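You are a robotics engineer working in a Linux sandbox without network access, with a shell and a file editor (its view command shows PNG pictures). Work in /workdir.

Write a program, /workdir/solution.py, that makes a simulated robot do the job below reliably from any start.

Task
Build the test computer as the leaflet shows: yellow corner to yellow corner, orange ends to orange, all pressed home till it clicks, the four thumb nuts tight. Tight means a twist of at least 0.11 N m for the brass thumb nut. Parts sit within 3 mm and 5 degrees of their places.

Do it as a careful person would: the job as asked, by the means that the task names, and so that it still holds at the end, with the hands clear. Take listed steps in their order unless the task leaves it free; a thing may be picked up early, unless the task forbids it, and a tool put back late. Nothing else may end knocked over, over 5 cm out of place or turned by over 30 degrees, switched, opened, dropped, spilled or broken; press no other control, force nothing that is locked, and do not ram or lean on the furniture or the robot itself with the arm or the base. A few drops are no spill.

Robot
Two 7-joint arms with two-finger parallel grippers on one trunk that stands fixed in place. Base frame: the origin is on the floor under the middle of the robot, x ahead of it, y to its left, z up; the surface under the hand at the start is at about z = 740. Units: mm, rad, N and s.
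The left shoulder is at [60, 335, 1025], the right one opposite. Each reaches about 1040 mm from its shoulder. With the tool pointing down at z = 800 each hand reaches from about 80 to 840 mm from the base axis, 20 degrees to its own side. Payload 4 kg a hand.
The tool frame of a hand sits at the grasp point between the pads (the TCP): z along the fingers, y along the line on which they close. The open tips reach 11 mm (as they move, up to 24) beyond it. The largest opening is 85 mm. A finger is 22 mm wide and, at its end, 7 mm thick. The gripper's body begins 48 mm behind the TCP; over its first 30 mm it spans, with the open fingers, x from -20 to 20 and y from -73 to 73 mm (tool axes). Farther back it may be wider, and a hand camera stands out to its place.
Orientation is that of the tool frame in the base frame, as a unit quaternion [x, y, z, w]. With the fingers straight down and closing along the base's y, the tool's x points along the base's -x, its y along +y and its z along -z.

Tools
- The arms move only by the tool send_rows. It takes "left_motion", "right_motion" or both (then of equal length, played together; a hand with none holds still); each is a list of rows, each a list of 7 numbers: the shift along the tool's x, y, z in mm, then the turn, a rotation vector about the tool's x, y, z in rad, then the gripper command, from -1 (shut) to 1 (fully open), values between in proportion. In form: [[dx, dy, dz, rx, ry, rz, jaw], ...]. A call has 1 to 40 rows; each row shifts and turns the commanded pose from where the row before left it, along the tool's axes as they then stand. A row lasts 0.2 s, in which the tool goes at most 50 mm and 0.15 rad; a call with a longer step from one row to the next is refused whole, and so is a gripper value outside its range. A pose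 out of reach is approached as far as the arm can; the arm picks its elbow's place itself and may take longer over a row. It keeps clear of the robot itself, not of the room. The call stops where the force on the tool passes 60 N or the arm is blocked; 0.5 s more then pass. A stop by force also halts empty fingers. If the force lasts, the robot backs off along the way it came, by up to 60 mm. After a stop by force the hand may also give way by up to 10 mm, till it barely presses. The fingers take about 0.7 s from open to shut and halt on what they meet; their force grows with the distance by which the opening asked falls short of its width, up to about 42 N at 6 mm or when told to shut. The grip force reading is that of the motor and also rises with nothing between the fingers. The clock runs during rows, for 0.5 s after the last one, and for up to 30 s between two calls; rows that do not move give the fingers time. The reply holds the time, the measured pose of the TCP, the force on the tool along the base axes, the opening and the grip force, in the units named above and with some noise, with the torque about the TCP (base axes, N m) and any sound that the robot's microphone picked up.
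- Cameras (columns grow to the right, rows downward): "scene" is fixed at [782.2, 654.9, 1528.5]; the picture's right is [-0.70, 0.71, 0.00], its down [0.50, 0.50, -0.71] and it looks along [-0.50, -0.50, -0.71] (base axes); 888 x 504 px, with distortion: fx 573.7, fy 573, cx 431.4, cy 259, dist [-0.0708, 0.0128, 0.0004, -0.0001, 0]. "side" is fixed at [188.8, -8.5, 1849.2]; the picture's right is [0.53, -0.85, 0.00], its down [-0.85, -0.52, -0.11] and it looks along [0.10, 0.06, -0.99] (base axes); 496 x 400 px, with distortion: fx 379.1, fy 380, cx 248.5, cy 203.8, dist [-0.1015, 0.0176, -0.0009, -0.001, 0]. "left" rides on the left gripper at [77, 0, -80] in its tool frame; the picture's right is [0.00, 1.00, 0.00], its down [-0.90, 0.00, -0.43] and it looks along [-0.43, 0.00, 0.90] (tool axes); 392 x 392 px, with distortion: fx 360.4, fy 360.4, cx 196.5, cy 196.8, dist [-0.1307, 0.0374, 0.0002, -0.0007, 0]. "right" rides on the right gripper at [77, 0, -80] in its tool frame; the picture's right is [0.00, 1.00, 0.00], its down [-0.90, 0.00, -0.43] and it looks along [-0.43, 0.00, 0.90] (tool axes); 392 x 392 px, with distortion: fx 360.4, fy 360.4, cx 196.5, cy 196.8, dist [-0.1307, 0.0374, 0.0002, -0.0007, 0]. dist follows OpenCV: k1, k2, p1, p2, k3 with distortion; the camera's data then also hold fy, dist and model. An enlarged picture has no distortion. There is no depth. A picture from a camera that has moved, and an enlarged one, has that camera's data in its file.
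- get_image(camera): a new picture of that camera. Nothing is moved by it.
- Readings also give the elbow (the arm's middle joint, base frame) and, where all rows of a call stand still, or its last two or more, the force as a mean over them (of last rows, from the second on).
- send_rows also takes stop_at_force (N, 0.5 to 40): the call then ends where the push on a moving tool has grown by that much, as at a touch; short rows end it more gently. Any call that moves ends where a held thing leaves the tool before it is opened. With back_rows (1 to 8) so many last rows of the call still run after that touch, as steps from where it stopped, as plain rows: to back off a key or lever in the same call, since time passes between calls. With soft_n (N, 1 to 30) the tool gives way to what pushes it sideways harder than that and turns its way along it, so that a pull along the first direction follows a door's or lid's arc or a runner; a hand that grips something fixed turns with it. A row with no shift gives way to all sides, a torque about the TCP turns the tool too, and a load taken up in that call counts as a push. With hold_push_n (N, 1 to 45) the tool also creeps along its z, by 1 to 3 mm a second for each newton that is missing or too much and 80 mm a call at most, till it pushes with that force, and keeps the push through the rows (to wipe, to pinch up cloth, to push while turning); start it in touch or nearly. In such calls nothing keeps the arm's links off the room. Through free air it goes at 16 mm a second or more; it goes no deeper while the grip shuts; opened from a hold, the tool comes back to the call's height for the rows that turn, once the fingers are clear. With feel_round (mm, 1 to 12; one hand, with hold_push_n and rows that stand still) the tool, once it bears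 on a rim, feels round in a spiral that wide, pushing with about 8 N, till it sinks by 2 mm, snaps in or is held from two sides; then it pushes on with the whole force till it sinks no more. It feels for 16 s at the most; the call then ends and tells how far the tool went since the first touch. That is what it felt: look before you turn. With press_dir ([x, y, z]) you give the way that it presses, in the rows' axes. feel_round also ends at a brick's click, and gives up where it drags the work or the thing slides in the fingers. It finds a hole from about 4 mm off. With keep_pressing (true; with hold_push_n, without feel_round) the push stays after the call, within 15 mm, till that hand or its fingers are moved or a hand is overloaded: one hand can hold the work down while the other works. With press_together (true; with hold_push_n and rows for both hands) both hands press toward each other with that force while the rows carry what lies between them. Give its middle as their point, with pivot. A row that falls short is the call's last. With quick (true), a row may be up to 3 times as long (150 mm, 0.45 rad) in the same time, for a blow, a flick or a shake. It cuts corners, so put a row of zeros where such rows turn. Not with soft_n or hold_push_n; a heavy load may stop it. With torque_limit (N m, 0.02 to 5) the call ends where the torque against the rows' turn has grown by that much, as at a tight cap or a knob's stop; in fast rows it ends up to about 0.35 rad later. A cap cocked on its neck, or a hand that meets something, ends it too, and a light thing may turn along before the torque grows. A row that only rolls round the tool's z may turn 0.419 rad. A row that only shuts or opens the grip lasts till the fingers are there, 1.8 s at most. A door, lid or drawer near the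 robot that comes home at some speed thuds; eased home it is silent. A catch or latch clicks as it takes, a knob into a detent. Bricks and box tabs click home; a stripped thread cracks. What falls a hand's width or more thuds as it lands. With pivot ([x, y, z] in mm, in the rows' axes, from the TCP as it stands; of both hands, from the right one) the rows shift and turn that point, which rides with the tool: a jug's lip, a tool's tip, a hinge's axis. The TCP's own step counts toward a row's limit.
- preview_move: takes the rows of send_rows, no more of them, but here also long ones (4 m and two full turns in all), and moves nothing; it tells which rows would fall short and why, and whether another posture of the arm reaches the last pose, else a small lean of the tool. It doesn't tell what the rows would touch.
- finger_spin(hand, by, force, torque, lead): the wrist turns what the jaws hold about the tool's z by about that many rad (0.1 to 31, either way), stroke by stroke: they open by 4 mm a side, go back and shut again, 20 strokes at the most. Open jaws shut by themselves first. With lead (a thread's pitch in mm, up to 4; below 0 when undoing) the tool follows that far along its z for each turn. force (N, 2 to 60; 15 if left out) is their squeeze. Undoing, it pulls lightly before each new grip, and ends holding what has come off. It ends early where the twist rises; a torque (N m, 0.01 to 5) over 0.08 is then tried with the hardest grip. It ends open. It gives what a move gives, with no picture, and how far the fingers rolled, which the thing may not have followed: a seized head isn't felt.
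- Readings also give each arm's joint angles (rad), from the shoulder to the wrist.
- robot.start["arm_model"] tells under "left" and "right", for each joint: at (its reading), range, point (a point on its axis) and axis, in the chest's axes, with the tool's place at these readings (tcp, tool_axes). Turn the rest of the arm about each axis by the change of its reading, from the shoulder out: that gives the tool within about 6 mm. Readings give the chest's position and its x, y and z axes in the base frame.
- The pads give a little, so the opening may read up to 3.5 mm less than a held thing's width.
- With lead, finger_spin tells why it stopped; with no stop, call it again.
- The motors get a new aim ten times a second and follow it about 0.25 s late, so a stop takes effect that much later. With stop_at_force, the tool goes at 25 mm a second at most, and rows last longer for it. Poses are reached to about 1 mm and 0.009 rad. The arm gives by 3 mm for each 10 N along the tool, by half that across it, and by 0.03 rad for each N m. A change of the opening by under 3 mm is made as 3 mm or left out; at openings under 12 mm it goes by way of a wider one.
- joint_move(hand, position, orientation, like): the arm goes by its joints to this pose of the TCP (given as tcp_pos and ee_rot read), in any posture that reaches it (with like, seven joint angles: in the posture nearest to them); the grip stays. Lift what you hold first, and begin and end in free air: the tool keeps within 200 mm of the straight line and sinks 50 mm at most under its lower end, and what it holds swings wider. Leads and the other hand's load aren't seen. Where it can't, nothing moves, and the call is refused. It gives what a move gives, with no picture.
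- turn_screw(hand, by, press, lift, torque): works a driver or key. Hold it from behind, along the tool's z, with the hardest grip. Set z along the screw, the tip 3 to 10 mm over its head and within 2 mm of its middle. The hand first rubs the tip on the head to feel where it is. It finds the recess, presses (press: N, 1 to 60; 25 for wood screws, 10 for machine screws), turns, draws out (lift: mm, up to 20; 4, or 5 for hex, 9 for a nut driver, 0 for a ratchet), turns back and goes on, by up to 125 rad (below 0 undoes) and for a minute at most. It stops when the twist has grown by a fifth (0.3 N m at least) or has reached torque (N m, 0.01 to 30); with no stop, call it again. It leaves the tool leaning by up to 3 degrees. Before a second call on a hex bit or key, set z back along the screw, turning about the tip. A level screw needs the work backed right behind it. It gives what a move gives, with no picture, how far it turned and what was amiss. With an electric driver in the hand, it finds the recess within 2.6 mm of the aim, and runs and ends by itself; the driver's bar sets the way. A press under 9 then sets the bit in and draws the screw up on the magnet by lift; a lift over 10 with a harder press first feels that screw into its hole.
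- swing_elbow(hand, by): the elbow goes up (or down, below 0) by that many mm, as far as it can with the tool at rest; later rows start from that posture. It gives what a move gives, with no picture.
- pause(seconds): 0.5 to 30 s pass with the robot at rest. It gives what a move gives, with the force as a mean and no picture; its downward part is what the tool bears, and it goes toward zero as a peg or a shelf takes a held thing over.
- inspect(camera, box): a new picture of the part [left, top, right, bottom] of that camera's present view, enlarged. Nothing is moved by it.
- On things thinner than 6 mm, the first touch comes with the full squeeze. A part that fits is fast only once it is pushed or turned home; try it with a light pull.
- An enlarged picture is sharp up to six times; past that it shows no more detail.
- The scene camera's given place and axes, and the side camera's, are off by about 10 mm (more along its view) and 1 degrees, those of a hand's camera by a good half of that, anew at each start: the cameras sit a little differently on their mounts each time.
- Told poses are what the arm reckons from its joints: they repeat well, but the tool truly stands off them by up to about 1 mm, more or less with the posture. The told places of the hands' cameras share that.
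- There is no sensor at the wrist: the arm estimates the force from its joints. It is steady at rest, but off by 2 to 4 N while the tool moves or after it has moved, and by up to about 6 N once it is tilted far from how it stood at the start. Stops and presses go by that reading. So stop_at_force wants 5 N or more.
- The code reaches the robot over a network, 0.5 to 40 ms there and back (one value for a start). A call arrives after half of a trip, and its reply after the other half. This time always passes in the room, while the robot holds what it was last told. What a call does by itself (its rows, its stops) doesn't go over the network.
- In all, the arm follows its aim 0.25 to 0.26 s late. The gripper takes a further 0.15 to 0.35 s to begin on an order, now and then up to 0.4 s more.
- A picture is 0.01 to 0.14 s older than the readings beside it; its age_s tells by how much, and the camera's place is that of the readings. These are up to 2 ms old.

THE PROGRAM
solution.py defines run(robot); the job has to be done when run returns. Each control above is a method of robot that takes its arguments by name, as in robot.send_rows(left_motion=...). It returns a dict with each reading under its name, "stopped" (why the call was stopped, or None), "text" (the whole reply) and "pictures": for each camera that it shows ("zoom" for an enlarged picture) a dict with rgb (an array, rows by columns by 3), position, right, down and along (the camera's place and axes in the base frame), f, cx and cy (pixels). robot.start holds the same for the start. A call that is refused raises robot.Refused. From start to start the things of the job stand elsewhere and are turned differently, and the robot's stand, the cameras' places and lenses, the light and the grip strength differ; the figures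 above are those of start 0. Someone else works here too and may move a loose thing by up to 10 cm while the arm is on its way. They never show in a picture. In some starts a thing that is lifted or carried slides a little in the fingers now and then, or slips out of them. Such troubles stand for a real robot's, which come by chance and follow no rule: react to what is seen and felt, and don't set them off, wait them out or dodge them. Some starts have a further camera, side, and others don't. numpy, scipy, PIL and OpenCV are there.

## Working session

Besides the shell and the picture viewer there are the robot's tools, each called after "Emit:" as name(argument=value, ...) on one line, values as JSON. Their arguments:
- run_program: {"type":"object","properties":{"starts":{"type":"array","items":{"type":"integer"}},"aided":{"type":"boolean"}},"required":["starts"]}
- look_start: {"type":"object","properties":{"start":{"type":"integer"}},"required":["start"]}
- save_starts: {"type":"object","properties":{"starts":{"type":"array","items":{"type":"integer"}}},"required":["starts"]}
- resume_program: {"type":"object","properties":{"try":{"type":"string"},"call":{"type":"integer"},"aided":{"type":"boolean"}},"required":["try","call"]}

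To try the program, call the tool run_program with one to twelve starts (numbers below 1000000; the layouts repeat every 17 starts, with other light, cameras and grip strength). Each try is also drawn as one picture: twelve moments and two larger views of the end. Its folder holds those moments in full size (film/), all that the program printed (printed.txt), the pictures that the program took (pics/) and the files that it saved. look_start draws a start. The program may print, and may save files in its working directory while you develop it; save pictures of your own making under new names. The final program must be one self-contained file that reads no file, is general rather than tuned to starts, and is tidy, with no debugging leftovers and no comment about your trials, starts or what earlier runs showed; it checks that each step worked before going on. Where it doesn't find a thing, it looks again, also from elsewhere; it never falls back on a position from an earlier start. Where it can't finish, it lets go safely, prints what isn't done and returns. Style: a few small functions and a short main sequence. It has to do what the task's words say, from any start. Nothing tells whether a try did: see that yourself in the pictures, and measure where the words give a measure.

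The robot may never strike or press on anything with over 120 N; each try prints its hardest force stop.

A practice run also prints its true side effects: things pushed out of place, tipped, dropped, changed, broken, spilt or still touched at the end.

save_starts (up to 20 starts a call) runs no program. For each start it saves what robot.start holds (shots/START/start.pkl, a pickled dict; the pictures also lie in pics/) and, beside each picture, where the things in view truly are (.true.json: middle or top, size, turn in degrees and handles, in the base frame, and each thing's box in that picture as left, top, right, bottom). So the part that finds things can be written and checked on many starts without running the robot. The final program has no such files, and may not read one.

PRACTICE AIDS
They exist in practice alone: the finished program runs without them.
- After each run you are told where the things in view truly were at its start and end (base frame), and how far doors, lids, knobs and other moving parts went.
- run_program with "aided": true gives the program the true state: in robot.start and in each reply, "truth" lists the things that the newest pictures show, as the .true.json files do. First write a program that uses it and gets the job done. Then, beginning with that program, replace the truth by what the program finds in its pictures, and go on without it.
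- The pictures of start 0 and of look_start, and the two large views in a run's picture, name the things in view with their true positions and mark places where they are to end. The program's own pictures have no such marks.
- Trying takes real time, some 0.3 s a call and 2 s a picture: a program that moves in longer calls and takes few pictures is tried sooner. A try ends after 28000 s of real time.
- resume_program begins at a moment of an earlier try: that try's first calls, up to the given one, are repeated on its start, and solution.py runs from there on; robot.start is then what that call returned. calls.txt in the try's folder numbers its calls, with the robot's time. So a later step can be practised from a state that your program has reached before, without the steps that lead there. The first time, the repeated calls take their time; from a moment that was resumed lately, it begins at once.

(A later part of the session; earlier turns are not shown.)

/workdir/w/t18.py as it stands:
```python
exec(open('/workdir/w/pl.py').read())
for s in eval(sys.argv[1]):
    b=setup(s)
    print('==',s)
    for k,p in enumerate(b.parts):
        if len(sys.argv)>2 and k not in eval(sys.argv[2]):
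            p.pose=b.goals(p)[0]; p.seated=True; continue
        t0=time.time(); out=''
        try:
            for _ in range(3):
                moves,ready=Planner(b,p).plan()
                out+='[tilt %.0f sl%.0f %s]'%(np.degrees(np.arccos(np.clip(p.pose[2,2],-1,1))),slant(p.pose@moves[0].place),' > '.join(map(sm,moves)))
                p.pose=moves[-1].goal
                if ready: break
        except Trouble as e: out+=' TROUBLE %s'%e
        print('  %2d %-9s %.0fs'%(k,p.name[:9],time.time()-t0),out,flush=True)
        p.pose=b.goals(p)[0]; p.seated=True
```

```bash
cd /workdir; ls; ls w; wc -l w/src/*; cat w/build.sh
```

```text
__pycache__
pics
runs
shots
solution.py
start0
w
__pycache__
a.png
b.png
board.pkl
board2.pkl
build.sh
dev.py
e1.py
e2.py
e3.py
e4.py
e5.py
e6.py
e7.py
e8.py
e9.py
ed.py
lg.sh
lib0.py
mm.pkl
mont.py
mountL0.npy
mount_008_start0_L.npy
mount_008_start11_L.npy
new_coolerfancardsink.pkl
new_wirelessbeeper.pkl
off.py
pl.py
rec_coolerfancard.pkl
rec_sink.pkl
rec_sinknut.pkl
rec_sinkwirelessbeeper.pkl
rec_wirelessbeeper.pkl
recold
rw.sh
sc0.png
sc1.png
sc2.png
sc3.png
sh.py
src
src_v1
src_v2
src_v3
src_v4
src_v5
src_v6
st.py
stock_0.pkl
stock_1.pkl
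stock_10.pkl
stock_2.pkl
stock_3.pkl
stock_4.pkl
stock_5.pkl
stock_6.pkl
stock_7.pkl
stock_8.pkl
t1.py
t10.py
t11.py
t12.py
t13.py
t14.py
t15.py
t16.py
t17.py
t18.py
t19.py
t2.py
t20.py
t21.py
t22.py
t23.py
t24.py
t25.py
t26.py
t27.py
t3.py
t30.py
t31.py
t4.py
t5.py
t6.py
t7.py
t8.py
t9.py
tools.py
tr.py
x0.py
x_probe.py
  176 w/src/a_geometry.py
  183 w/src/b_models.py
  236 w/src/c_vision.py
  200 w/src/d_arm.py
  162 w/src/e_bench.py
  240 w/src/f_find.py
  126 w/src/g_plan.py
  238 w/src/h_skills.py
   76 w/src/z_main.py
 1637 total
#!/bin/bash
# build.sh [flags as python] -> solution.py = src + dev (+ flags);  build.sh final -> src only
cd /workdir
if [ "$1" = final ]; then cat w/src/*.py > solution.py; else { cat w/src/*.py w/dev.py; for a in "$@"; do if [ -f "$a" ]; then cat "$a"; else echo "$a"; fi; done; } > solution.py; fi
python3 -m py_compile solution.py
```

```bash
cd /workdir; cat w/src/h_skills.py w/src/z_main.py
```

```text
# ---------------------------------------------------------------- taking hold and letting go

RESTING, FIXED, UPRIGHT = (5, 5, 0.05, 1, 1, 5), (1, 1, 0.1, 0.1, 0.1, 0.2), (2, 2, 0.05, 0.1, 0.1, 0.1)


def approach(bench, hand, T, opening):
    hand.set_jaws(min(opening, hand.opening))
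    travel(bench, hand, T)
    hand.set_jaws(opening)


def withdraw(hand, opening):
    """Open the fingers and back off along them; a held part stays where it is."""
    part, tool, hand.part = hand.part, hand.tool(), None
    if part:
        part.pose = tool @ hand.held
    hand.set_jaws(opening)
    hand.follow([tool @ shift(z=-12)], stride=6, rest=0)
    hand.follow([tool @ shift(z=-50)], stride=20, rest=2)


def grasp(bench, part, move):
    """Close the hand on the part after a last look at it."""
    hand, grip = move.hand, move.grip
    approach(bench, hand, part.pose @ move.place @ shift(z=-50), move.opening)
    pose, score = refit(bench, hand, part.solid, part.pose, RESTING, 5, [part], hand.tool() if bench.other(hand).part else SAME)
    if score < SEEN:
        raise Trouble(f"the {part.name} is not where it was")
    T = pose @ move.place
    for side in (0, 0.7, -0.7):
        hand.settle(T @ shift(y=side, z=-36))
        blocked = hand.feel(T @ shift(y=side), 9, 3) and apart(hand.tool(), T)[0] > 2
        if not blocked:
            hand.set_jaws(0)
            break
    if blocked or not -4 < hand.read("width") - grip.width < 3:
        withdraw(hand, move.opening)
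        raise Trouble(f"the fingers missed the {part.name}")
    hand.part, hand.move, hand.held = part, move, inv(move.place)
    hand.held[[0, 2], 3] += (inv(hand.tool()) @ T)[[0, 2], 3]


def take(bench, part, move):
    grasp(bench, part, move)
    part.lose()
    hand, T = move.hand, move.hand.tool()
    if hand.feel(shift(z=part.travel + 4) @ T, 25, 3):
        withdraw(hand, move.opening)
        part.seated = bool(part.presses) and bench.in_place(part, part.last)
        raise Trouble(f"the {part.name} is fast")
    hand.follow([shift(z=part.travel + 40) @ T], stride=24)


def hand_over(bench, first, second):
    giver, part = first.hand, first.hand.part
    travel(bench, giver, first.goal @ inv(giver.held))
    giver.follow([])
    check_hold(bench, giver, True)
    part.pose = giver.tool() @ giver.held
    try:
        grasp(bench, part, second)
        withdraw(giver, first.release)
    finally:
        part.pose = None


def set_down(bench, hand, pose, opening):
    part, T = hand.part, pose @ inv(hand.held)
    travel(bench, hand, shift(z=25) @ T)
    hand.feel(shift(z=-2) @ T, 7, 2)
    withdraw(hand, opening)
    part.lose()


def put_away(bench, hand):
    """Lay the held part back where it was taken, else on a free part of the mat, else on whatever is under it."""
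    planner = Planner(bench, hand.part)
    for pose in itertools.chain([shift(z=1) @ hand.part.last], planner.rests(hand.part.last)):
        T = pose @ inv(hand.held)
        (cost,), (opening,) = access(T, np.zeros((1, 3)), hand.move.grip.width, planner.obstacles)
        if np.isfinite(cost) and posture(hand, T, planner.obstacles) is not None:
            with contextlib.suppress(Trouble):
                set_down(bench, hand, pose, opening)
        if not hand.part:
            return
    with contextlib.suppress(Trouble):
        hand.feel(shift(z=-300) @ hand.tool(), 7, 4)
        withdraw(hand, hand.move.release)


def check_hold(bench, hand, doubt):
    """Measure how the part sits in the fingers; where that is in doubt, with the other camera as well."""
    part, tool, roll = hand.part, hand.tool(), 10 if hand.move.grip.rolls else 0.7
    solid, was = part.solid, tool @ hand.held
    T, score = refit(bench, hand, solid, was, (2, 0.15, 0.05, roll, 2, roll), 2, [part], tool @ SIGHT_PLACE)
    distance, angle = apart(was @ shift(*solid.middle), T @ shift(*solid.middle))
    if doubt or score < SEEN or distance > 1.5 or angle > 3 + roll:
        point, radius, pinch = carry(was, solid.middle), solid.radius + 15, tool @ shift(z=tip_reach(hand.move.grip.width) - 5)
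        views = [bench.look(hand, point, radius, part), *survey(bench, point, radius, 2, part, slants=(70, 55, 85, 40))]
        slips = [pinch @ turn("y", degrees) @ inv(pinch) @ was for degrees in range(-40, 41, 2)]
        guesses = [T, *search(solid, slips, views, (10, 0, 14), solid.radius / 50 + 0.4, 4, tool)]
        T, score = max((fit(solid, guess, views, 1.5, (5, 0.15, 5, roll, 10, roll), 0.3, 16, tool) for guess in guesses), key=lambda found: found[1])
    if score > 0.7 * SEEN:
        hand.held = inv(tool) @ T


# ---------------------------------------------------------------- fitting and pressing home

TRIAL, PUSH = 19, 30  # the forces that show whether a part gives way, and that press it home
SPOTS = 1.6 * np.array([(0, 0), (1, 0), (0, -1), (-1, 0), (0, 1), (1, -1), (-1, -1), (-1, 1), (1, 1)])


def aim(bench, hand, doubt):
    """Hover over the held part's place and find that place anew; gives the part's pose there."""
    part, goal = hand.part, bench.goal(hand.part, hand.move.goal)
    for rise, unsure in ((70, True), (0, False))[not doubt:]:
        travel(bench, hand, shift(z=part.travel + 18 + rise) @ goal @ inv(hand.held))
        hand.follow([])
        check_hold(bench, hand, unsure)
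    if part.solid is NUT:
        T, score = refit(bench, hand, STUD, goal, UPRIGHT, 2.5, [bench.board, PLATE])
        return shift(z=NUT_REST) @ (T if score > SEEN else goal)
    base = next(other for other in bench.parts if other.solid is (COOLER if part.solid is FAN else BOARD))
    if base is not part:
        T, score = refit(bench, hand, base.solid, base.pose, FIXED, 1.5, [base], focus=(goal[:3, 3], 80))
        if score > SEEN:
            return T @ inv(base.pose) @ goal
    return goal


def insert(hand, T):
    """Lower the held part toward T, and push it home if it gives way; tells whether it went in, else lifts it off again."""
    def height():
        return hand.tool()[2, 3] - T[2, 3]

    part, clicks = hand.part, hand.link.clicks
    hand.settle(shift(z=part.travel + 2.5) @ T)
    hand.feel(shift(z=-8) @ T, 7)
    left = height()
    if part.presses:
        hand.push(TRIAL)
        if hand.link.clicks == clicks and height() < max(left - 0.8, part.travel - 1.5):
            hand.push(PUSH)
        left = height()
        hand.push(5)
    if (part.presses and hand.link.clicks > clicks) or abs(left) < 2.2:
        return True
    hand.follow([shift(z=max(part.travel - height(), 0) + 4) @ hand.tool()], stride=8)
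    return False


def place(bench, hand):
    """Bring the held part into its place, trying the spots round the aim, and let go of it."""
    part = hand.part
    for doubt in (False, True):
        goal = aim(bench, hand, doubt)
        T = goal @ inv(hand.held)
        if room(hand, T, bench.obstacles(), hand.load(False)) < -1.5:
            raise Trouble(f"the {part.name} has slid too far in the fingers")
        travel(bench, hand, shift(z=part.travel + 14) @ T)
        if any(insert(hand, shift(*spot) @ T) for spot in SPOTS):
            withdraw(hand, hand.move.release)
            part.pose = goal
            return
        hand.follow([shift(z=part.travel + 18) @ T], stride=8)
    raise Trouble(f"the {part.name} does not go into its place")


def press(bench, part):
    """Press the part home with the fingertips, till it clicks."""
    obstacles, clicks = bench.obstacles(part), bench.link.clicks
    poses = [(hand, part.pose @ place, width) for hand in bench.hands for place, width in part.presses]
    ways = [(effort(hand, q) + (hand is not bench.active), hand, T, width) for hand, T, width in poses
            if clearance(T, obstacles, bare(width, width)) > 1 and (q := posture(hand, T, obstacles)) is not None]
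    if not ways:
        raise Trouble(f"no room to press the {part.name}")
    _, hand, T, width = min(ways, key=lambda way: way[0])
    approach(bench, hand, shift(z=25) @ T, width)
    for force in (PUSH, PUSH + 10):
        if bench.link.clicks == clicks:
            hand.settle(shift(z=7) @ T)
            hand.feel(shift(z=-force / 2) @ T, force)
    hand.follow([shift(z=35) @ T], stride=12)
    if bench.link.clicks == clicks:
        raise Trouble(f"the {part.name} did not click")


def check_seat(bench, part):
    confirm(bench, part)
    if part.pose is None or not bench.in_place(part, part.pose):
        raise Trouble(f"the {part.name} is not in its place")


# ---------------------------------------------------------------- tightening

def free_swing(hand, pose, obstacles):
    """The longest run of upright grips that the hand can roll through clockwise round a nut."""
    poses = [pose @ turn("z", -a) @ shift(z=9.7 + tip_reach(16)) @ DOWN for a in range(0, 360, 8)]
    free = [clearance(T, obstacles, bare(14, 24)) > 2 and posture(hand, T, obstacles) is not None for T in poses]
    runs = [[T for _, T in run] for ok, run in itertools.groupby(zip(free * 2, poses * 2), key=lambda pair: pair[0]) if ok]
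    return max(runs, key=len, default=[])[:30]


def run_down(hand, stroke, total):
    """Roll a nut on in strokes, with a grip so light that it slips once the nut bears."""
    n, rows = int(stroke / 0.41) + 1, []
    for opening, sign in ((13.5, 1), (24, -1)):
        rows += [[0, 0, 0, 0, 0, sign * stroke / n * (i > 0), opening / 42.5 - 1] for i in range(n + 1)]
    strokes, batch = int(total / stroke) + 1, 40 // len(rows)
    for done in range(0, strokes, batch):
        if hand.link.act("send_rows", **{f"{hand.side}_motion": rows * min(batch, strokes - done)})["stopped"]:
            raise Trouble("the hand was stopped while it turned a nut")


def tighten(bench, nut):
    seat = shift(*nut.pose[:2, 3], bench.goals(nut)[0][2, 3])
    hand, swing = max(((hand, free_swing(hand, seat, bench.obstacles(nut))) for hand in bench.hands),
                      key=lambda way: len(way[1]) + 4 * (way[0] is bench.active))
    if len(swing) < 4:
        raise Trouble("no room to turn the nut")
    approach(bench, hand, shift(z=30) @ swing[0], 24)
    pose, score = refit(bench, hand, NUT, nut.pose, UPRIGHT, 3, [nut])
    if score < SEEN:
        raise Trouble("the nut is not on its stud")
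    start, stroke = shift(*(pose - seat)[:2, 3]) @ swing[0], np.radians(8 * (len(swing) - 1))
    for total in (44, 8, 8, 16):
        hand.settle(start)
        run_down(hand, stroke, total)
        hand.settle(start)
        tight = "twist" in str(bench.link.act("finger_spin", hand=hand.side, by=min(stroke, 1.2), force=20, torque=0.16, lead=0.7)["stopped"])
        if tight:
            break
    withdraw(hand, 25)
    if not tight:
        raise Trouble("the nut does not come tight")
    nut.pose = seat


# ---------------------------------------------------------------- the job

def find(bench, part):
    locate(bench, [part])
    if part.pose is None:
        raise Trouble(f"the {part.name} was not found")


def fetch(bench, part):
    """Get the part into a hand, with a grip that suits its place; gives that hand."""
    for _ in range(4):
        moves, ready = Planner(bench, part).plan()
        part.tire_of(moves[0].grip)
        take(bench, part, moves[0])
        if len(moves) > 1:
            hand_over(bench, *moves)
        if ready:
            return moves[-1].hand
        set_down(bench, moves[0].hand, moves[0].goal, moves[0].release)
        find(bench, part)
    raise Trouble(f"the {part.name} does not come to lie well")


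def mount(bench, part, anew):
    """Bring the part to its place, if it is not there or is to be taken anew, and make it fast."""
    watch(bench)
    find(bench, part)
    clicks = bench.link.clicks
    if anew or not bench.in_place(part, part.pose):
        hand = fetch(bench, part)
        clicks = bench.link.clicks
        place(bench, hand)
    if part.solid is NUT:
        tighten(bench, part)
    elif not part.presses:
        check_seat(bench, part)
    elif bench.link.clicks == clicks:
        press(bench, part)
    part.seated = True


def build_in(bench, part):
    """Mount a part; after a mishap lay it down, look again and start over."""
    remember_board(bench)
    for attempt in range(1, 11):
        try:
            mount(bench, part, anew=attempt % 2)
        except Trouble as trouble:
            print(f"Attempt {attempt}: {trouble}.")
        if part.seated:
            return
        for hand in bench.hands:
            if hand.part:
                put_away(bench, hand)
        part.lose()
    raise Trouble(f"the {part.name} could not be mounted")


def run(robot):
    bench = Bench(robot)
    try:
        for hand in bench.hands:
            calibrate(hand)
        find_kit(bench)
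        find_leaflet(bench)
        take_stock(bench)
        for part in bench.parts:
            build_in(bench, part)
        print("The computer is built.")
    except Trouble as trouble:
        print(f"Stopped: {trouble}. Not mounted: {', '.join(part.name for part in bench.parts if not part.seated)}.")
    for hand in bench.hands:
        with contextlib.suppress(Trouble):
            park(bench, hand)
```

```bash
cd /workdir; time timeout 500 python3 w/t18.py '(0,1,9,12)' '(1,6,7,9,13,14,15)' 2>&1 | tail -50
```

```text
== 0
   1 thumb nut 1s [tilt 1 sl1 r c7 w16 o25/30 g0]
   6 chipset h 1s [tilt 15 sl11 r c7 w26 o40/40 g10]
   7 wireless  8s [tilt 91 sl1 l c7 w30 o44/42 g45 > r c6 w8 o22/22 g0]
   9 beeper mo 17s [tilt 91 sl31 l c11 w24 o38/38 g20][tilt 90 sl40 l c16 w12 o26/26 g50]
  13 tower coo 0s [tilt 0 sl0 l c3 w40 o54/54 g0]
  14 cooler fa 1s [tilt 0 sl0 r c7 w80 o85/85 g0]
  15 video car 0s [tilt 0 sl0 r c4 w17 o31/31 g0]
== 1
   1 thumb nut 3s [tilt 1 sl9 l c6 w16 o30/30 g10]
   6 chipset h 1s [tilt 1 sl1 r c5 w36 o50/50 g0]
   7 wireless  8s [tilt 91 sl1 l c9 w30 o44/42 g44 > r c6 w8 o22/22 g0]
   9 beeper mo 10s [tilt 125 sl35 r c12 w5 o19/19 g50][tilt 90 sl40 l c16 w12 o26/26 g50]
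  13 tower coo 1s [tilt 36 sl37 r c5 w40 o54/54 g10]
  14 cooler fa 0s [tilt 0 sl0 r c7 w80 o85/85 g0]
  15 video car 4s [tilt 100 sl10 r c3 w66 o80/78 g51 > l c4 w17 o31/31 g0]
== 9
   1 thumb nut 0s [tilt 1 sl1 r c5 w16 o30/30 g0]
   6 chipset h 0s [tilt 24 sl24 r c6 w26 o40/40 g0]
   7 wireless  1s [tilt 1 sl1 r c3 w8 o22/22 g0]
   9 beeper mo 5s [tilt 92 sl2 r c8 w24 o32/38 g10][tilt 90 sl50 l c14 w12 o26/26 g40]
  13 tower coo 0s [tilt 0 sl0 r c3 w40 o54/54 g0]
  14 cooler fa 0s [tilt 1 sl1 r c6 w80 o85/85 g0]
  15 video car 0s [tilt 0 sl0 r c3 w17 o31/31 g0]
== 12
   1 thumb nut 0s [tilt 1 sl1 r c5 w16 o30/30 g0]
   6 chipset h 1s [tilt 25 sl16 r c7 w26 o40/40 g10]
   7 wireless  8s [tilt 112 sl40 r c13 w33 o38/47 g40][tilt 90 sl60 r c11 w8 o22/22 g30]
   9 beeper mo 125s [tilt 180 sl0 r c6 w5 o19/17 g74 > l c11 w12 o26/26 g30]
  13 tower coo 1s [tilt 0 sl0 r c3 w40 o54/54 g0]
  14 cooler fa 1s [tilt 0 sl0 r c6 w80 o85/85 g0]
  15 video car 0s [tilt 0 sl10 r c4 w17 o31/31 g10]
real	3m18.879s
user	3m18.594s
sys	0m0.268s
```

```bash
cd /workdir; cat w/src/f_find.py w/dev.py
```

```text
# ---------------------------------------------------------------- finding things

SEEN, RECOGNISED, CLEAR = 0.28, 0.36, 0.43  # scores of a fit
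STATIONS = [(x, y, MAT) for x in (-110, 130) for y in (-330, -110, 110, 330)]
Clue = collections.namedtuple("Clue", "area colour spot rise")


def fit_mount(hand):
    """How the camera sits on the gripper, from the look of the open fingers; with the score of that fit."""
    views = [hand.look(carry(hand.tool(), (4, side * 45, -6)), 26) for side in (-1, 1)]
    for view in views:
        view.pose = SAME
    found = [inv(MOUNT) @ PAD_AXES]
    for depth, reach, cell in ((24, 12, 0.8), (4, 2, 0.4)):
        found = search(OPEN_PADS, [shift(z=d) @ found[0] for d in np.linspace(-depth, depth, 25)], views, (reach, reach, 0), cell, 3)
    guesses = [T @ shift(y=along) for T in found for along in (-5, 0, 5)]
    T, score = max((fit(OPEN_PADS, T, views, 1, (10, 10, 10, 2, 2, 2), 0.001, 16) for T in guesses), key=lambda found: found[1])
    return PAD_AXES @ inv(T), score


def calibrate(hand):
    """Roll the hand till its fingers stand out from what is behind them, and learn the camera's place."""
    q, fits = hand.read("joint angles"), []
    hand.follow([], rest=3)
    for roll in np.sign(q[6]) * np.array([1.6, 0.6, -0.4, -1.4, -2.4]):
        fits.append(fit_mount(hand))
        if fits[-1][1] > CLEAR + 0.03:
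            break
        hand.follow([hand.arm.forward(np.r_[q[:6], roll])[0]], rest=3)
    hand.mount, score = max(fits, key=lambda found: found[1])
    if score < SEEN:
        raise Trouble(f"the {hand.side} camera does not show its fingers")


def take_post(bench, hand, T):
    """Bring an empty hand to rest at T, with its fingers wide open."""
    travel(bench, hand, T)
    hand.opening = 85
    hand.follow([], rest=1 + 4 * (hand.read("width") < 80))


def visit(bench, point, distance, bearings, slants, without):
    """Take a camera to a free viewpoint with the point in sight; gives that hand and the bearing it looks toward."""
    obstacles, options = bench.obstacles(), []
    for hand, (rank, degrees), bearing in itertools.product(bench.hands, enumerate(slants), bearings):
        T = viewpoint(point, distance, bearing, degrees)
        q = None if hand.part else hand.arm.solve(T)
        if q is not None:
            options.append((rank + effort(hand, q) + (hand is not bench.active), hand, bearing, T))
    holders = [(solid, hand.tool() @ P) for hand in bench.hands if hand.part for solid, P in hand.load(False)]
    screens = [(solid, inv(P)) for solid, P in bench.things(*without) + holders if solid not in (UNSEEN, FLOORING, *without)]
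    for _, hand, bearing, T in sorted(options, key=lambda option: option[0]):
        eye = (T @ hand.mount)[:3, 3]
        hidden = any(solid.hides(*carry(back, [[point + 12 * unit(eye - point)], [eye]]), 2)[0] for solid, back in screens)
        if not hidden and clearance(T, obstacles, bare(0, 85)) > 12 and posture(hand, T, obstacles) is not None:
            with contextlib.suppress(Trouble):
                take_post(bench, hand, T)
                return hand, bearing
    return None, None


def survey(bench, point, radius, count, *without, slants=(35, 45, 25, 12), bearings=ROUND):
    """Views of a ball round the point from up to count different sides."""
    views = []
    for _ in range(count):
        hand, bearing = visit(bench, point, min(245 + radius, 380), bearings, slants, without)
        if hand is None:
            break
        views.append(bench.look(hand, point, radius, *without))
        bearings = [other for other in bearings if abs((other - bearing + 180) % 360 - 180) > 59]
    return views


def refit(bench, hand, solid, T, loose, reach=1.5, without=(), axes=SAME, focus=None):
    """Look at a solid that is within reach mm of T; gives its fitted pose and the score of the fit."""
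    point, radius = focus or (carry(T, solid.middle), solid.radius + reach + 3)
    view, guesses = bench.look(hand, point, radius, *without), [T]
    if axes is SAME and slant(view.pose) > 55:
        axes = view.pose
    if reach > 2:
        tiles = [shift(*axes[:3, :2] @ place) @ T for place in itertools.product((-reach / 1.5, 0, reach / 1.5), repeat=2)]
        guesses += search(solid, tiles, [view], (reach / 3, reach / 3, 0), reach / 6.1, 3, axes)
    fits = [fit(solid, guess, [view], min(reach, 2), loose, rounds=16, axes=axes) for guess in guesses]
    return max(fits, key=lambda found: found[1] - apart(found[0], T)[0] / 60)


def find_kit(bench):
    """Spot the mat with its holders in a whole picture, then measure the plate from close by."""
    tiles = [shift(x, y, 740 - TABLE) @ turn("z", a) for x in range(240, 720, 70) for y in range(-560, 500, 70) for a in range(-24, 25, 4)]
    for camera, first in sorted(bench.link.robot.start["pictures"].items(), key=lambda item: item[0] != "scene"):
        picture = bench.link.robot.inspect(camera=camera, box=[0, 0, *first["rgb"].shape[1::-1]])["pictures"]["zoom"]
        pose = shift(*picture["position"])
        pose[:3, :3] = np.c_[picture["right"], picture["down"], picture["along"]]
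        bench.frame = T = search(KIT, tiles, [View(picture, pose, cast(picture["rgb"]))], (40, 40, 0), 10)[0]
        views = survey(bench, carry(T, (10, -12, -14)), 200, 3, PLATE, HOLDERS)
        for solid, span, cell in ((KIT, 4, 6), (PLATE, 1, 2.5)) if views else ():
            poses = [T @ shift(4 * cell * x, 4 * cell * y, 2 * cell * z) @ turn("z", cell * k / 3)
                     for x in range(-span, span + 1) for y in range(-span, span + 1) for z in (-1, 0, 1) for k in range(-2, 3)]
            T = search(solid, poses, views, (2 * cell, 2 * cell, 0), cell)[0]
        bench.frame, score = fit(PLATE, T, views, 4, (20, 20, 20, 0.001, 0.001, 5), 0.5, 20)
        if score > CLEAR:
            return
    raise Trouble("the test frame was not found")


def find_leaflet(bench):
    """Narrow the strip behind the mat, which the hands keep out of, down to where the leaflet stands."""
    views = [view for y in (-190, 190) for view in survey(bench, carry(bench.frame, (200, y, TABLE)), 200, 1, LEAFLET_STRIP)]
    guesses = [bench.frame @ shift(235, y, TABLE) @ turn("z", a) @ turn("y", -slope)
               for y in range(-150, 151, 30) for a in range(-10, 11, 2) for slope in range(40, 71, 5)]
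    if len(views) == 2:
        T, score = fit(LEAFLET, search(LEAFLET, guesses, views, (40, 16, 0), 4)[0], views, 6, (20, 20, 3, 1, 5, 5), 0.5, 20)
        if score > CLEAR:
            bench.leaflet = LEAFLET_STAND, inv(bench.frame) @ T @ turn("y", -6)


def confirm(bench, part):
    """Look closely whether the part is where it is thought to be; if not, it counts as lost."""
    solid, score = part.solid, 0
    views = survey(bench, carry(part.pose, solid.middle), solid.radius + 12, 2, part)
    if views:
        guesses = [search(solid, [part.pose @ turn("z", degrees + off) for off in (-3, 0, 3)], views, (5, 5, 0), solid.radius / 50 + 0.3)[0]
                   for degrees in range(0, 360 // len(part.turns), 90)]
        T, score = max((fit(solid, guess, views, 1.5, (5, 5, 0.2, 3, 3, 5), 0.6) for guess in guesses),
                       key=lambda found: found[1] * colouring(solid, found[0], views))
    if score > RECOGNISED:
        part.pose = T
    else:
        part.lose()


def blobs(view, mask, level, colour):
    """The connected patches of a mask as clues at that height, save for specks and thin lines."""
    eye = view.pose[:3, 3]
    scale = view.f * np.cos(np.radians(slant(view.pose))) / (eye[2] - level)
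    mask = cv2.morphologyEx(mask.astype(np.uint8), cv2.MORPH_OPEN, np.ones((int(2.5 * scale) + 1,) * 2, np.uint8))
    _, _, stats, centres = cv2.connectedComponentsWithStats(mask)
    return [Clue(area, colour, spot, (eye - spot) / (eye - spot)[2]) for area, spot in zip(stats[1:, 4] / scale ** 2, view.on_level(centres[1:], level))]


def stains(bench, view, own, parts):
    """Patches of the parts' colours on the mat and the table that no known thing accounts for."""
    view.screens = [(solid, T) for solid, T in bench.things() + own if solid not in (WRIST, FLOORING, HOLDERS)]
    floor, found = bench.frame[2, 3] + TABLE + 5, []
    for colour in {colour for part in parts for colour in part.solid.painted} - {"pale"}:
        mask = view.mask(colour) & (view.mask("grey") | (colour != "black"))
        spots = view.on_level(np.c_[columns, rows], floor)
        mask[rows, columns] = view.shows(spots, 4) & (carry(inv(bench.frame), spots)[:, 0] > TABLE_EDGE + 1)
        found += blobs(view, mask, floor, colour)
    return found


def remember_board(bench):
    """Keep a view from above of the test frame, to tell later what has come to lie on it."""
    seated = [part for part in bench.parts if part.seated]
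    bench.before = next(iter(survey(bench, carry(bench.frame, PLATE.pieces[0, :3]), 165, 1, PLATE, *seated, slants=(4, 15))), None)


def changes(bench):
    """Patches on the test frame that look other than in the remembered view."""
    before, level, kernel = bench.before, bench.frame[2, 3], np.ones((3, 3), np.uint8)
    take_post(bench, before.hand, before.tool)
    view = before.hand.look(carry(bench.frame, PLATE.pieces[0, :3]), 165)
    spots = view.on_level(np.dstack(np.meshgrid(*map(np.arange, view.size))), level + 4)
    new, old = np.sqrt(view.smooth + 4), np.sqrt(sample(before.smooth, before.project(spots)) + 4)
    mask = np.maximum(new - cv2.dilate(old, kernel), cv2.erode(old, kernel) - new).max(2) > 0.6
    mask &= np.all(np.abs(carry(inv(bench.frame), spots) - PLATE.pieces[0, :3])[..., :2] < PLATE.pieces[0, 3:5] + 8, axis=2)
    return blobs(view, cv2.morphologyEx(mask.astype(np.uint8), cv2.MORPH_CLOSE, kernel, iterations=3), level, None)


def missing(parts):
    return [part for part in parts if part.pose is None]


def suspects(parts, clue, least):
    """One missing part of each kind that could show as this clue, with at least that share of it in sight."""
    return list({part.solid: part for part in reversed(missing(parts)) if clue.colour in (None, *part.solid.painted)
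                 and least < clue.area / np.sort(np.ptp(part.solid.paint(clue.colour), axis=0))[1:].prod() < 3}.values())


def examine(bench, parts, clue, least=RECOGNISED):
    radius = max(part.solid.radius for part in parts)
    views = survey(bench, clue.spot + clue.rise * radius / 2, 12 + 1.6 * radius, 3)
    if len(views) > 1:
        T, score, part = max(((*recognise(part, views, clue, bench.likelihood), part) for part in parts), key=lambda found: found[1])
        if score > (SEEN if part.large else least):
            part.pose = T


def comb(bench, parts, least, **sides):
    """Look over the bench for the missing parts, beginning where they last were."""
    places, tried, place = [carry(bench.frame, station) for station in STATIONS], [], None
    hints = [np.r_[carry(part.last, part.solid.middle)[:2], places[0][2]] for part in missing(parts) if part.last is not None]
    while (hints or places) and missing(parts):
        place = hints.pop() if hints else places.pop(np.argmin([np.linalg.norm(other - (other if place is None else place)) for other in places]))
        for view in survey(bench, place, 200, 1, BOARD, PLATE, HOLDERS, **sides):
            own = bench.carried()
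            while fresh := [clue for clue in stains(bench, view, own, parts) if suspects(parts, clue, least)
                            and all(np.linalg.norm(clue.spot - other.spot) > 12 for other in tried)]:
                tried.append(min(fresh, key=lambda clue: np.linalg.norm(clue.spot - place) / clue.area))
                examine(bench, suspects(parts, tried[-1], least), tried[-1])


def locate(bench, parts):
    """Search for the missing parts: where they were left, on the test frame, then all over the bench from several sides."""
    for part in missing(parts):
        if part.last is not None and bench.likelihood(part, part.last) == 1:
            corners = carry(part.last, part.solid.corners)
            examine(bench, [part], Clue(0, None, np.r_[corners.mean(0)[:2], corners[:, 2].min()], np.eye(3)[2]))
    for clue in sorted(changes(bench), key=lambda clue: -clue.area)[:3] if bench.before and missing(parts) else ():
        if suspects(parts, clue, 0.1):
            examine(bench, suspects(parts, clue, 0.1), clue, SEEN)
    for least, slants, bearings in ((0.25, (8, 20, 32), ROUND), (0.15, (30, 20, 40), ROUND[:6]), (0.1, (30, 20, 40), ROUND[6:])):
        comb(bench, parts, least, slants=slants, bearings=bearings)


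def watch(bench):
    """Make sure that the tall loose parts are still where they were, as the hands pass close by them."""
    tall = [part for part in bench.parts if part.solid in (COOLER, FAN, CARD) and part.pose is not None and not part.seated]
    views = tall and survey(bench, np.mean([carry(part.pose, part.solid.middle) for part in tall], axis=0), 200, 1, *tall, slants=(20, 8, 32))
    for part, view in itertools.product(tall, views):
        view.screens = [(solid, T) for solid, T in bench.things(part) if solid not in (FLOORING, FURNITURE)]
        if fit(part.solid, part.pose, [view], 1.5, (1, 1, 0.1, 1, 1, 1), 0.5)[1] < CLEAR:
            confirm(bench, part)
    locate(bench, tall)


def take_stock(bench):
    """Find all the parts, the tall ones first, so that the hands keep clear of them."""
    for part in bench.parts:
        part.pose = None if part.home is None else bench.frame @ part.home
    for large in (True, False):
        group = [part for part in bench.parts if part.large == large]
        for part in group:
            if part.pose is not None:
                confirm(bench, part)
        locate(bench, group)


import pickle, time, os, sys, glob, traceback, resource
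SKIP_TIGHT, STOP_AT, ONLY, CHECKPOINTS, DROPS, WALL, BEGUN = False, 99, None, True, (), 100, time.time()
LOG, RAW, META = open('log.txt', 'w'), open('raw.txt', 'w'), open('meta.pkl', 'wb')
DEG = np.array([1, 1, 1, 57.2958, 57.2958, 57.2958])
CALLS, CLOCK, STATE = [0], [0.0], {}
def note(*a):
    with np.printoptions(precision=1, suppress=True, linewidth=220):
        print('[%d %.0f c%.0f]' % (CALLS[0], CLOCK[0], time.process_time()), *[round(float(x), 2) if isinstance(x, (float, np.floating)) else x for x in a], file=LOG, flush=True)
def dv(T): return untwist(T) * DEG
def record(**k): pickle.dump(k, META); META.flush()
START = int(os.getcwd().split('start')[-1].split('_')[0]) if 'start' in os.getcwd() else 0
class Spy:
    def __init__(self, robot, start=None):
        self._r, self.start, self.Refused = robot, start or robot.start, robot.Refused
    def __getattr__(self, name):
        f = getattr(self._r, name)
        def call(**k):
            CALLS[0] += 1
            r = f(**k)
            CLOCK[0] = r.get('time_s', CLOCK[0])
            if name not in ('inspect', 'get_image'):
                side = k.get('hand') or ('left' if 'left_motion' in k else 'right')
                opts = {a: b for a, b in k.items() if 'motion' not in a}
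                rows = k.get(side + '_motion', ())
                extra = [l for l in r['text'].split('\n') if l.strip() and not l.startswith(('left_', 'right_', 'time_s', 'chest'))]
                print('[%d %.1f]' % (CALLS[0], CLOCK[0]), name, side[0], len(rows), opts or '', r[side + '_tcp_pos'], 'F', r[side + '_ft_force'], 'M', r[side + '_torque'], 'w', r[side + '_width'], r[side + '_grip_force'], 'q', r[side + '_joint angles'], *extra, file=RAW, flush=True)
                if r.get('heard'): note('    heard', r['heard'])
                if name == 'finger_spin': note('    spin', r['stopped'], *[e[:300] for e in extra])
                if r['stopped'] and 'stop_at_force' not in k and name != 'finger_spin': note('    STOPPED', name, r['stopped'])
            return r
        return call
def checkpoint(bench, label=''):
    if not CHECKPOINTS: return
    st = dict(label=label, start=bench.link.robot.start, frame=bench.frame, leaflet=(sname(bench.leaflet[0]), bench.leaflet[1]), active=bench.active and bench.active.side,
              parts=[{k: v for k, v in vars(p).items() if k in ('pose', 'seated', 'last')} for p in bench.parts],
              hands=[dict(mount=h.mount, opening=h.opening, white=h.white) for h in bench.hands])
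    st['start'] = {k: ({c: {a: (b if a != 'rgb' else np.broadcast_to(np.uint8([[[100, 100, 100]]]), b.shape[:2] + (3,))[:, :, :]) for a, b in p.items()} for c, p in v.items() if c != 'x'} if k == 'pictures' else v) for k, v in st['start'].items()}
    bench.link.act('pause', seconds=0.5)
    st['calls'], st['time'] = CALLS[0], bench.link.readings['time_s']
    import gzip; pickle.dump(st, gzip.open('state_%d_%.2f.pkl' % (CALLS[0], st['time']), 'wb'))
    note('CHECKPOINT', label, 'call', CALLS[0], 'MB', resource.getrusage(0).ru_maxrss // 1000)
_Bench = Bench
def Bench(robot):
    import gzip
    t = robot.start['time_s']
    STATE['resumed'] = t >= 1
    if t < 1:
        STATE['bench'] = _Bench(Spy(robot)); return STATE['bench']
    found = sorted(glob.glob('/workdir/runs/*_start%d/state_*.pkl' % START) + glob.glob('/workdir/runs/*_start%d_*/state_*.pkl' % START), key=lambda f: (round(abs(float(f.split('_')[-1][:-4]) - t), 1), -os.path.getmtime(f)))
    st = pickle.load(gzip.open(found[0], 'rb'))
    note('resumed', found[0], t)
    bench = STATE['bench'] = _Bench(Spy(robot, st['start']))
    bench.link.readings, bench.frame, CALLS[0] = robot.start, st['frame'], st['calls']
    for p, d in zip(bench.parts, st['parts']): vars(p).update(d)
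    for h, d in zip(bench.hands, st['hands']): vars(h).update(d)
    bench.leaflet = globals()[st['leaflet'][0]], st['leaflet'][1]
    bench.active = next((h for h in bench.hands if h.side == st['active']), None)
    return bench
def sname(solid): return next((k for k, v in globals().items() if v is solid and k.isupper()), '?')
def kit(T):
    f = STATE['bench'].frame
    return T if f is None else inv(f) @ T
def brief(T): return '%s tilt %.0f' % (np.round(kit(T)[:3, 3], 1), np.degrees(np.arccos(np.clip(T[2, 2], -1, 1))))
def wrap(name, owner=None):
    def deco(g):
        f = getattr(owner, name) if owner else globals()[name]
        h = lambda *a, **k: g(f, *a, **k)
        setattr(owner, name, h) if owner else globals().__setitem__(name, h)
    return deco
def caller(n=3):
    return sys._getframe(n).f_code.co_name
@wrap('look', Hand)
def _(f, hand, point, radius, screens=()):
    v = f(hand, point, radius, screens); v.call = CALLS[0]; STATE['view'] = v
    record(view=v.call, pose=v.pose, tool=v.tool, white=hand.white, side=hand.side, screens=[(s.pieces, T) for s, T in screens], point=point, radius=radius, width=float(hand.read('width')))
    return v
def draw(label, solid, T, views, score=0, **more):
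    record(label='%d_%s' % (CALLS[0], label), solid=sname(solid), T=T, views=[getattr(v, 'call', None) for v in views], score=score, **more)
@wrap('__init__', Trouble)
def _(f, self, *a):
    f(self, *a); note('  TROUBLE', caller(), *a)
@wrap('refit')
def _(f, bench, hand, solid, T, loose, reach=1.5, without=(), axes=SAME, focus=None):
    P, sc = f(bench, hand, solid, T, loose, reach, without, axes, focus)
    m = carry(P, solid.middle) - carry(T, solid.middle)
    note('  refit', caller(), sname(solid), 'moved', m @ axes[:3, :3], dv(P @ inv(T))[3:] @ axes[:3, :3], 'score', sc)
    draw(caller() + '_' + sname(solid), solid, P, [STATE['view']], sc, T0=T)
    return P, sc
@wrap('survey')
def _(f, *a, **k):
    STATE['views'] = v = f(*a, **k)
    if len(v) < a[3]: note('  survey', caller(), 'got', len(v), 'of', a[3])
    return v
@wrap('fit_mount')
def _(f, hand):
    M, sc = f(hand); note('mount', hand.side, dv(inv(MOUNT) @ M), sc); return M, sc
@wrap('calibrate')
def _(f, hand):
    if not STATE['resumed']: f(hand)
@wrap('find_kit')
def _(f, bench):
    if not STATE['resumed']:
        f(bench); note('kit', dv(bench.frame)); draw('kit', PLATE, bench.frame, STATE['views'])
@wrap('find_leaflet')
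def _(f, bench):
    if not STATE['resumed']:
        f(bench); T = bench.leaflet[1]; note('leaflet', sname(bench.leaflet[0]), T[:3, 3], Rotation.from_matrix(T[:3, :3]).as_euler('ZYX', True), STATE['fits'][-1][1])
@wrap('take_stock')
def _(f, bench):
    if not STATE['resumed']:
        f(bench); note('STOCK', [p.name for p in bench.parts if p.pose is None])
        record(stock=[p.pose for p in bench.parts], frame=bench.frame, leaflet=(sname(bench.leaflet[0]), bench.leaflet[1]))
@wrap('fit')
def _(f, solid, T, views, *a, **k):
    r = f(solid, T, views, *a, **k); STATE.setdefault('fits', []).append(r); STATE['fits'] = STATE['fits'][-5:]; STATE['fitviews'] = views
    if caller(2) == 'watch': STATE['watch'].append('%s %.2f' % (sname(solid), r[1]))
    return r
@wrap('confirm')
def _(f, bench, part):
    T = part.pose; STATE['fits'] = []; f(bench, part)
    P, sc = max(STATE['fits'], key=lambda r: r[1], default=(T, 0))
    note('confirm', part.name, 'LOST' if part.pose is None else dv(inv(T) @ part.pose), sc)
    draw('confirm_' + sname(part.solid), part.solid, P if part.pose is None else part.pose, STATE['views'], sc, T0=T)
@wrap('recognise')
def _(f, part, views, clue, likelihood):
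    T, sc = f(part, views, clue, likelihood)
    note('  recognise', part.name, clue.colour, '%.0f' % clue.area, np.round(carry(inv(STATE['bench'].frame), clue.spot)[:2]), len(views), 'views', sc, 'L', likelihood(part, T), brief(T), 'mid', carry(T, part.solid.middle))
    draw('recognise_' + sname(part.solid), part.solid, T, views, sc, clue=tuple(clue))
    return T, sc
def smove(m): return '%s cost %.1f w %.0f open %.0f/%.0f slant at goal %.0f' % (m.hand.side, m.cost, m.grip.width, m.opening, m.release, slant(m.goal @ m.place))
@wrap('plan', Planner)
def _(f, self):
    moves, ready = f(self)
    note('  plan', self.part.name, brief(self.part.pose), 'ready' if ready else 'DETOUR', 'slant %.0f' % slant(self.part.pose @ moves[0].place), *map(smove, moves))
    return moves, ready
@wrap('feel', Hand)
def _(f, hand, T, force, stride=1.2):
    r = f(hand, T, force, stride)
    if 'ins' in STATE: STATE['ins'].append('feel:%s' % np.round((hand.tool() - STATE['T'])[:3, 3], 1))
    elif r or caller() not in ('grasp', 'take'): note('    feel', caller(), force, r, 'short by', (hand.tool() - T)[:3, 3], 'F', hand.read('ft_force'))
    return r
@wrap('check_hold')
def _(f, bench, hand, doubt):
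    was = hand.held; STATE['fits'] = []
    try: f(bench, hand, doubt)
    finally:
        if len(STATE['fits']) > 1:
            P, sc = max(STATE['fits'][-5:], key=lambda r: r[1]); m = hand.part.solid.middle if hand.part else np.zeros(3)
            note('  side check', len(STATE['fitviews']), 'views', sc, carry(hand.held, m) - carry(was, m), dv(hand.held @ inv(was))[3:])
            if hand.part: draw('side_' + sname(hand.part.solid), hand.part.solid, P, STATE['fitviews'], sc)
@wrap('grasp')
def _(f, bench, part, move):
    f(bench, part, move); note('  grasped', part.name, 'width', float(move.hand.read('width')), 'of', move.grip.width)
@wrap('place')
def _(f, bench, hand):
    part = hand.part
    if part.name in DROPS and not hasattr(part, 'dropped'):
        part.dropped = True; dev_drop(bench, hand)
    c = bench.link.clicks; f(bench, hand); note('  placed, clicks', bench.link.clicks - c)
def dev_drop(bench, hand):
    rng, part = np.random.default_rng(START * 100 + bench.parts.index(hand.part)), hand.part
    goal = bench.goal(part, hand.move.goal)
    for _ in range(20):
        xy, a = rng.uniform((-70, -70), (70, 80)), rng.uniform(0, 6.28)
        d = np.array([np.cos(a), np.sin(a), 0]) * 25
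        for z in range(30, 200, 10):
            T = shift(*(carry(bench.frame, (*xy, z)) - goal[:3, 3])) @ goal @ inv(hand.held)
            if min(clearance(shift(*d * k) @ T, bench.obstacles(), hand.load() + bare(0, 85)) for k in (-2, 0, 2)) > 22: break
        if posture(hand, T, bench.obstacles()) is not None: break
    travel(bench, hand, shift(*-2 * d) @ T); hand.follow([])
    step = list(map(float, d @ hand.tool()[:3, :3])) + [0, 0, 0]
    part.last, hand.part, hand.opening = T @ hand.held, None, min(hand.move.grip.width + 25, 85)
    hand.send([step] * 4)
    note('  DEV DROP', part.name, brief(part.last))
    raise Trouble('dev drop')
@wrap('insert')
def _(f, hand, T):
    STATE['ins'], STATE['T'] = [], T
    r = f(hand, T); note('    insert', r, *STATE.pop('ins')); return r
@wrap('push', Hand)
def _(f, hand, force):
    c = hand.link.clicks; f(hand, force)
    if 'ins' in STATE: STATE['ins'].append('%d:%s F%.0f%s' % (force, np.round((hand.tool() - STATE['T'])[:3, 3], 1), hand.read('ft_force')[2], '*' * (hand.link.clicks - c)))
@wrap('changes')
def _(f, bench):
    r = f(bench); note('  changes', bench.before.call, STATE['view'].call, [(round(c.area), *np.round(carry(inv(bench.frame), c.spot)[:2]).tolist()) for c in r]); return r
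@wrap('route')
def _(f, bench, hand, T, margin):
    r = f(bench, hand, T, margin)
    if margin < 20: note('  narrow route', hand.side, bool(r), sys._getframe(4).f_code.co_name, sys._getframe(5).f_code.co_name)
    if time.time() - BEGUN > WALL * 60: note('WALL LIMIT'); print('WALL LIMIT'); raise SystemExit
    return r
@wrap('put_away')
def _(f, bench, hand):
    note('  put_away', hand.part.name); f(bench, hand)
@wrap('withdraw')
def _(f, hand, opening):
    if hand.part: note('  release', hand.part.name, brief(hand.tool() @ hand.held), 'F', hand.read('ft_force'), 'w', float(hand.read('width')))
    f(hand, opening)
@wrap('watch')
def _(f, bench):
    STATE['watch'] = []; f(bench); note('  watch', *STATE.pop('watch'))
@wrap('tighten')
def _(f, bench, nut):
    if not SKIP_TIGHT: f(bench, nut); note('  tight')
@wrap('build_in')
def _(f, bench, part):
    k = bench.parts.index(part)
    if part.seated or (ONLY and k not in ONLY): return
    checkpoint(bench, 'before %d %s' % (k, part.name))
    if k >= STOP_AT: raise SystemExit
    f(bench, part)
@wrap('run')
def _(f, robot):
    try: f(robot)
    except SystemExit: pass
    except Exception: note(traceback.format_exc()); print('CRASH', traceback.format_exc()[-300:])
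    note('END MB', resource.getrusage(0).ru_maxrss // 1000)
```

```bash
cd /workdir; w/build.sh 'WALL=110' && df -h /workdir | tail -1 && du -sh runs
```

```text
/dev/vda        252G  3.9G   78G   5% /
2.2G	runs
```

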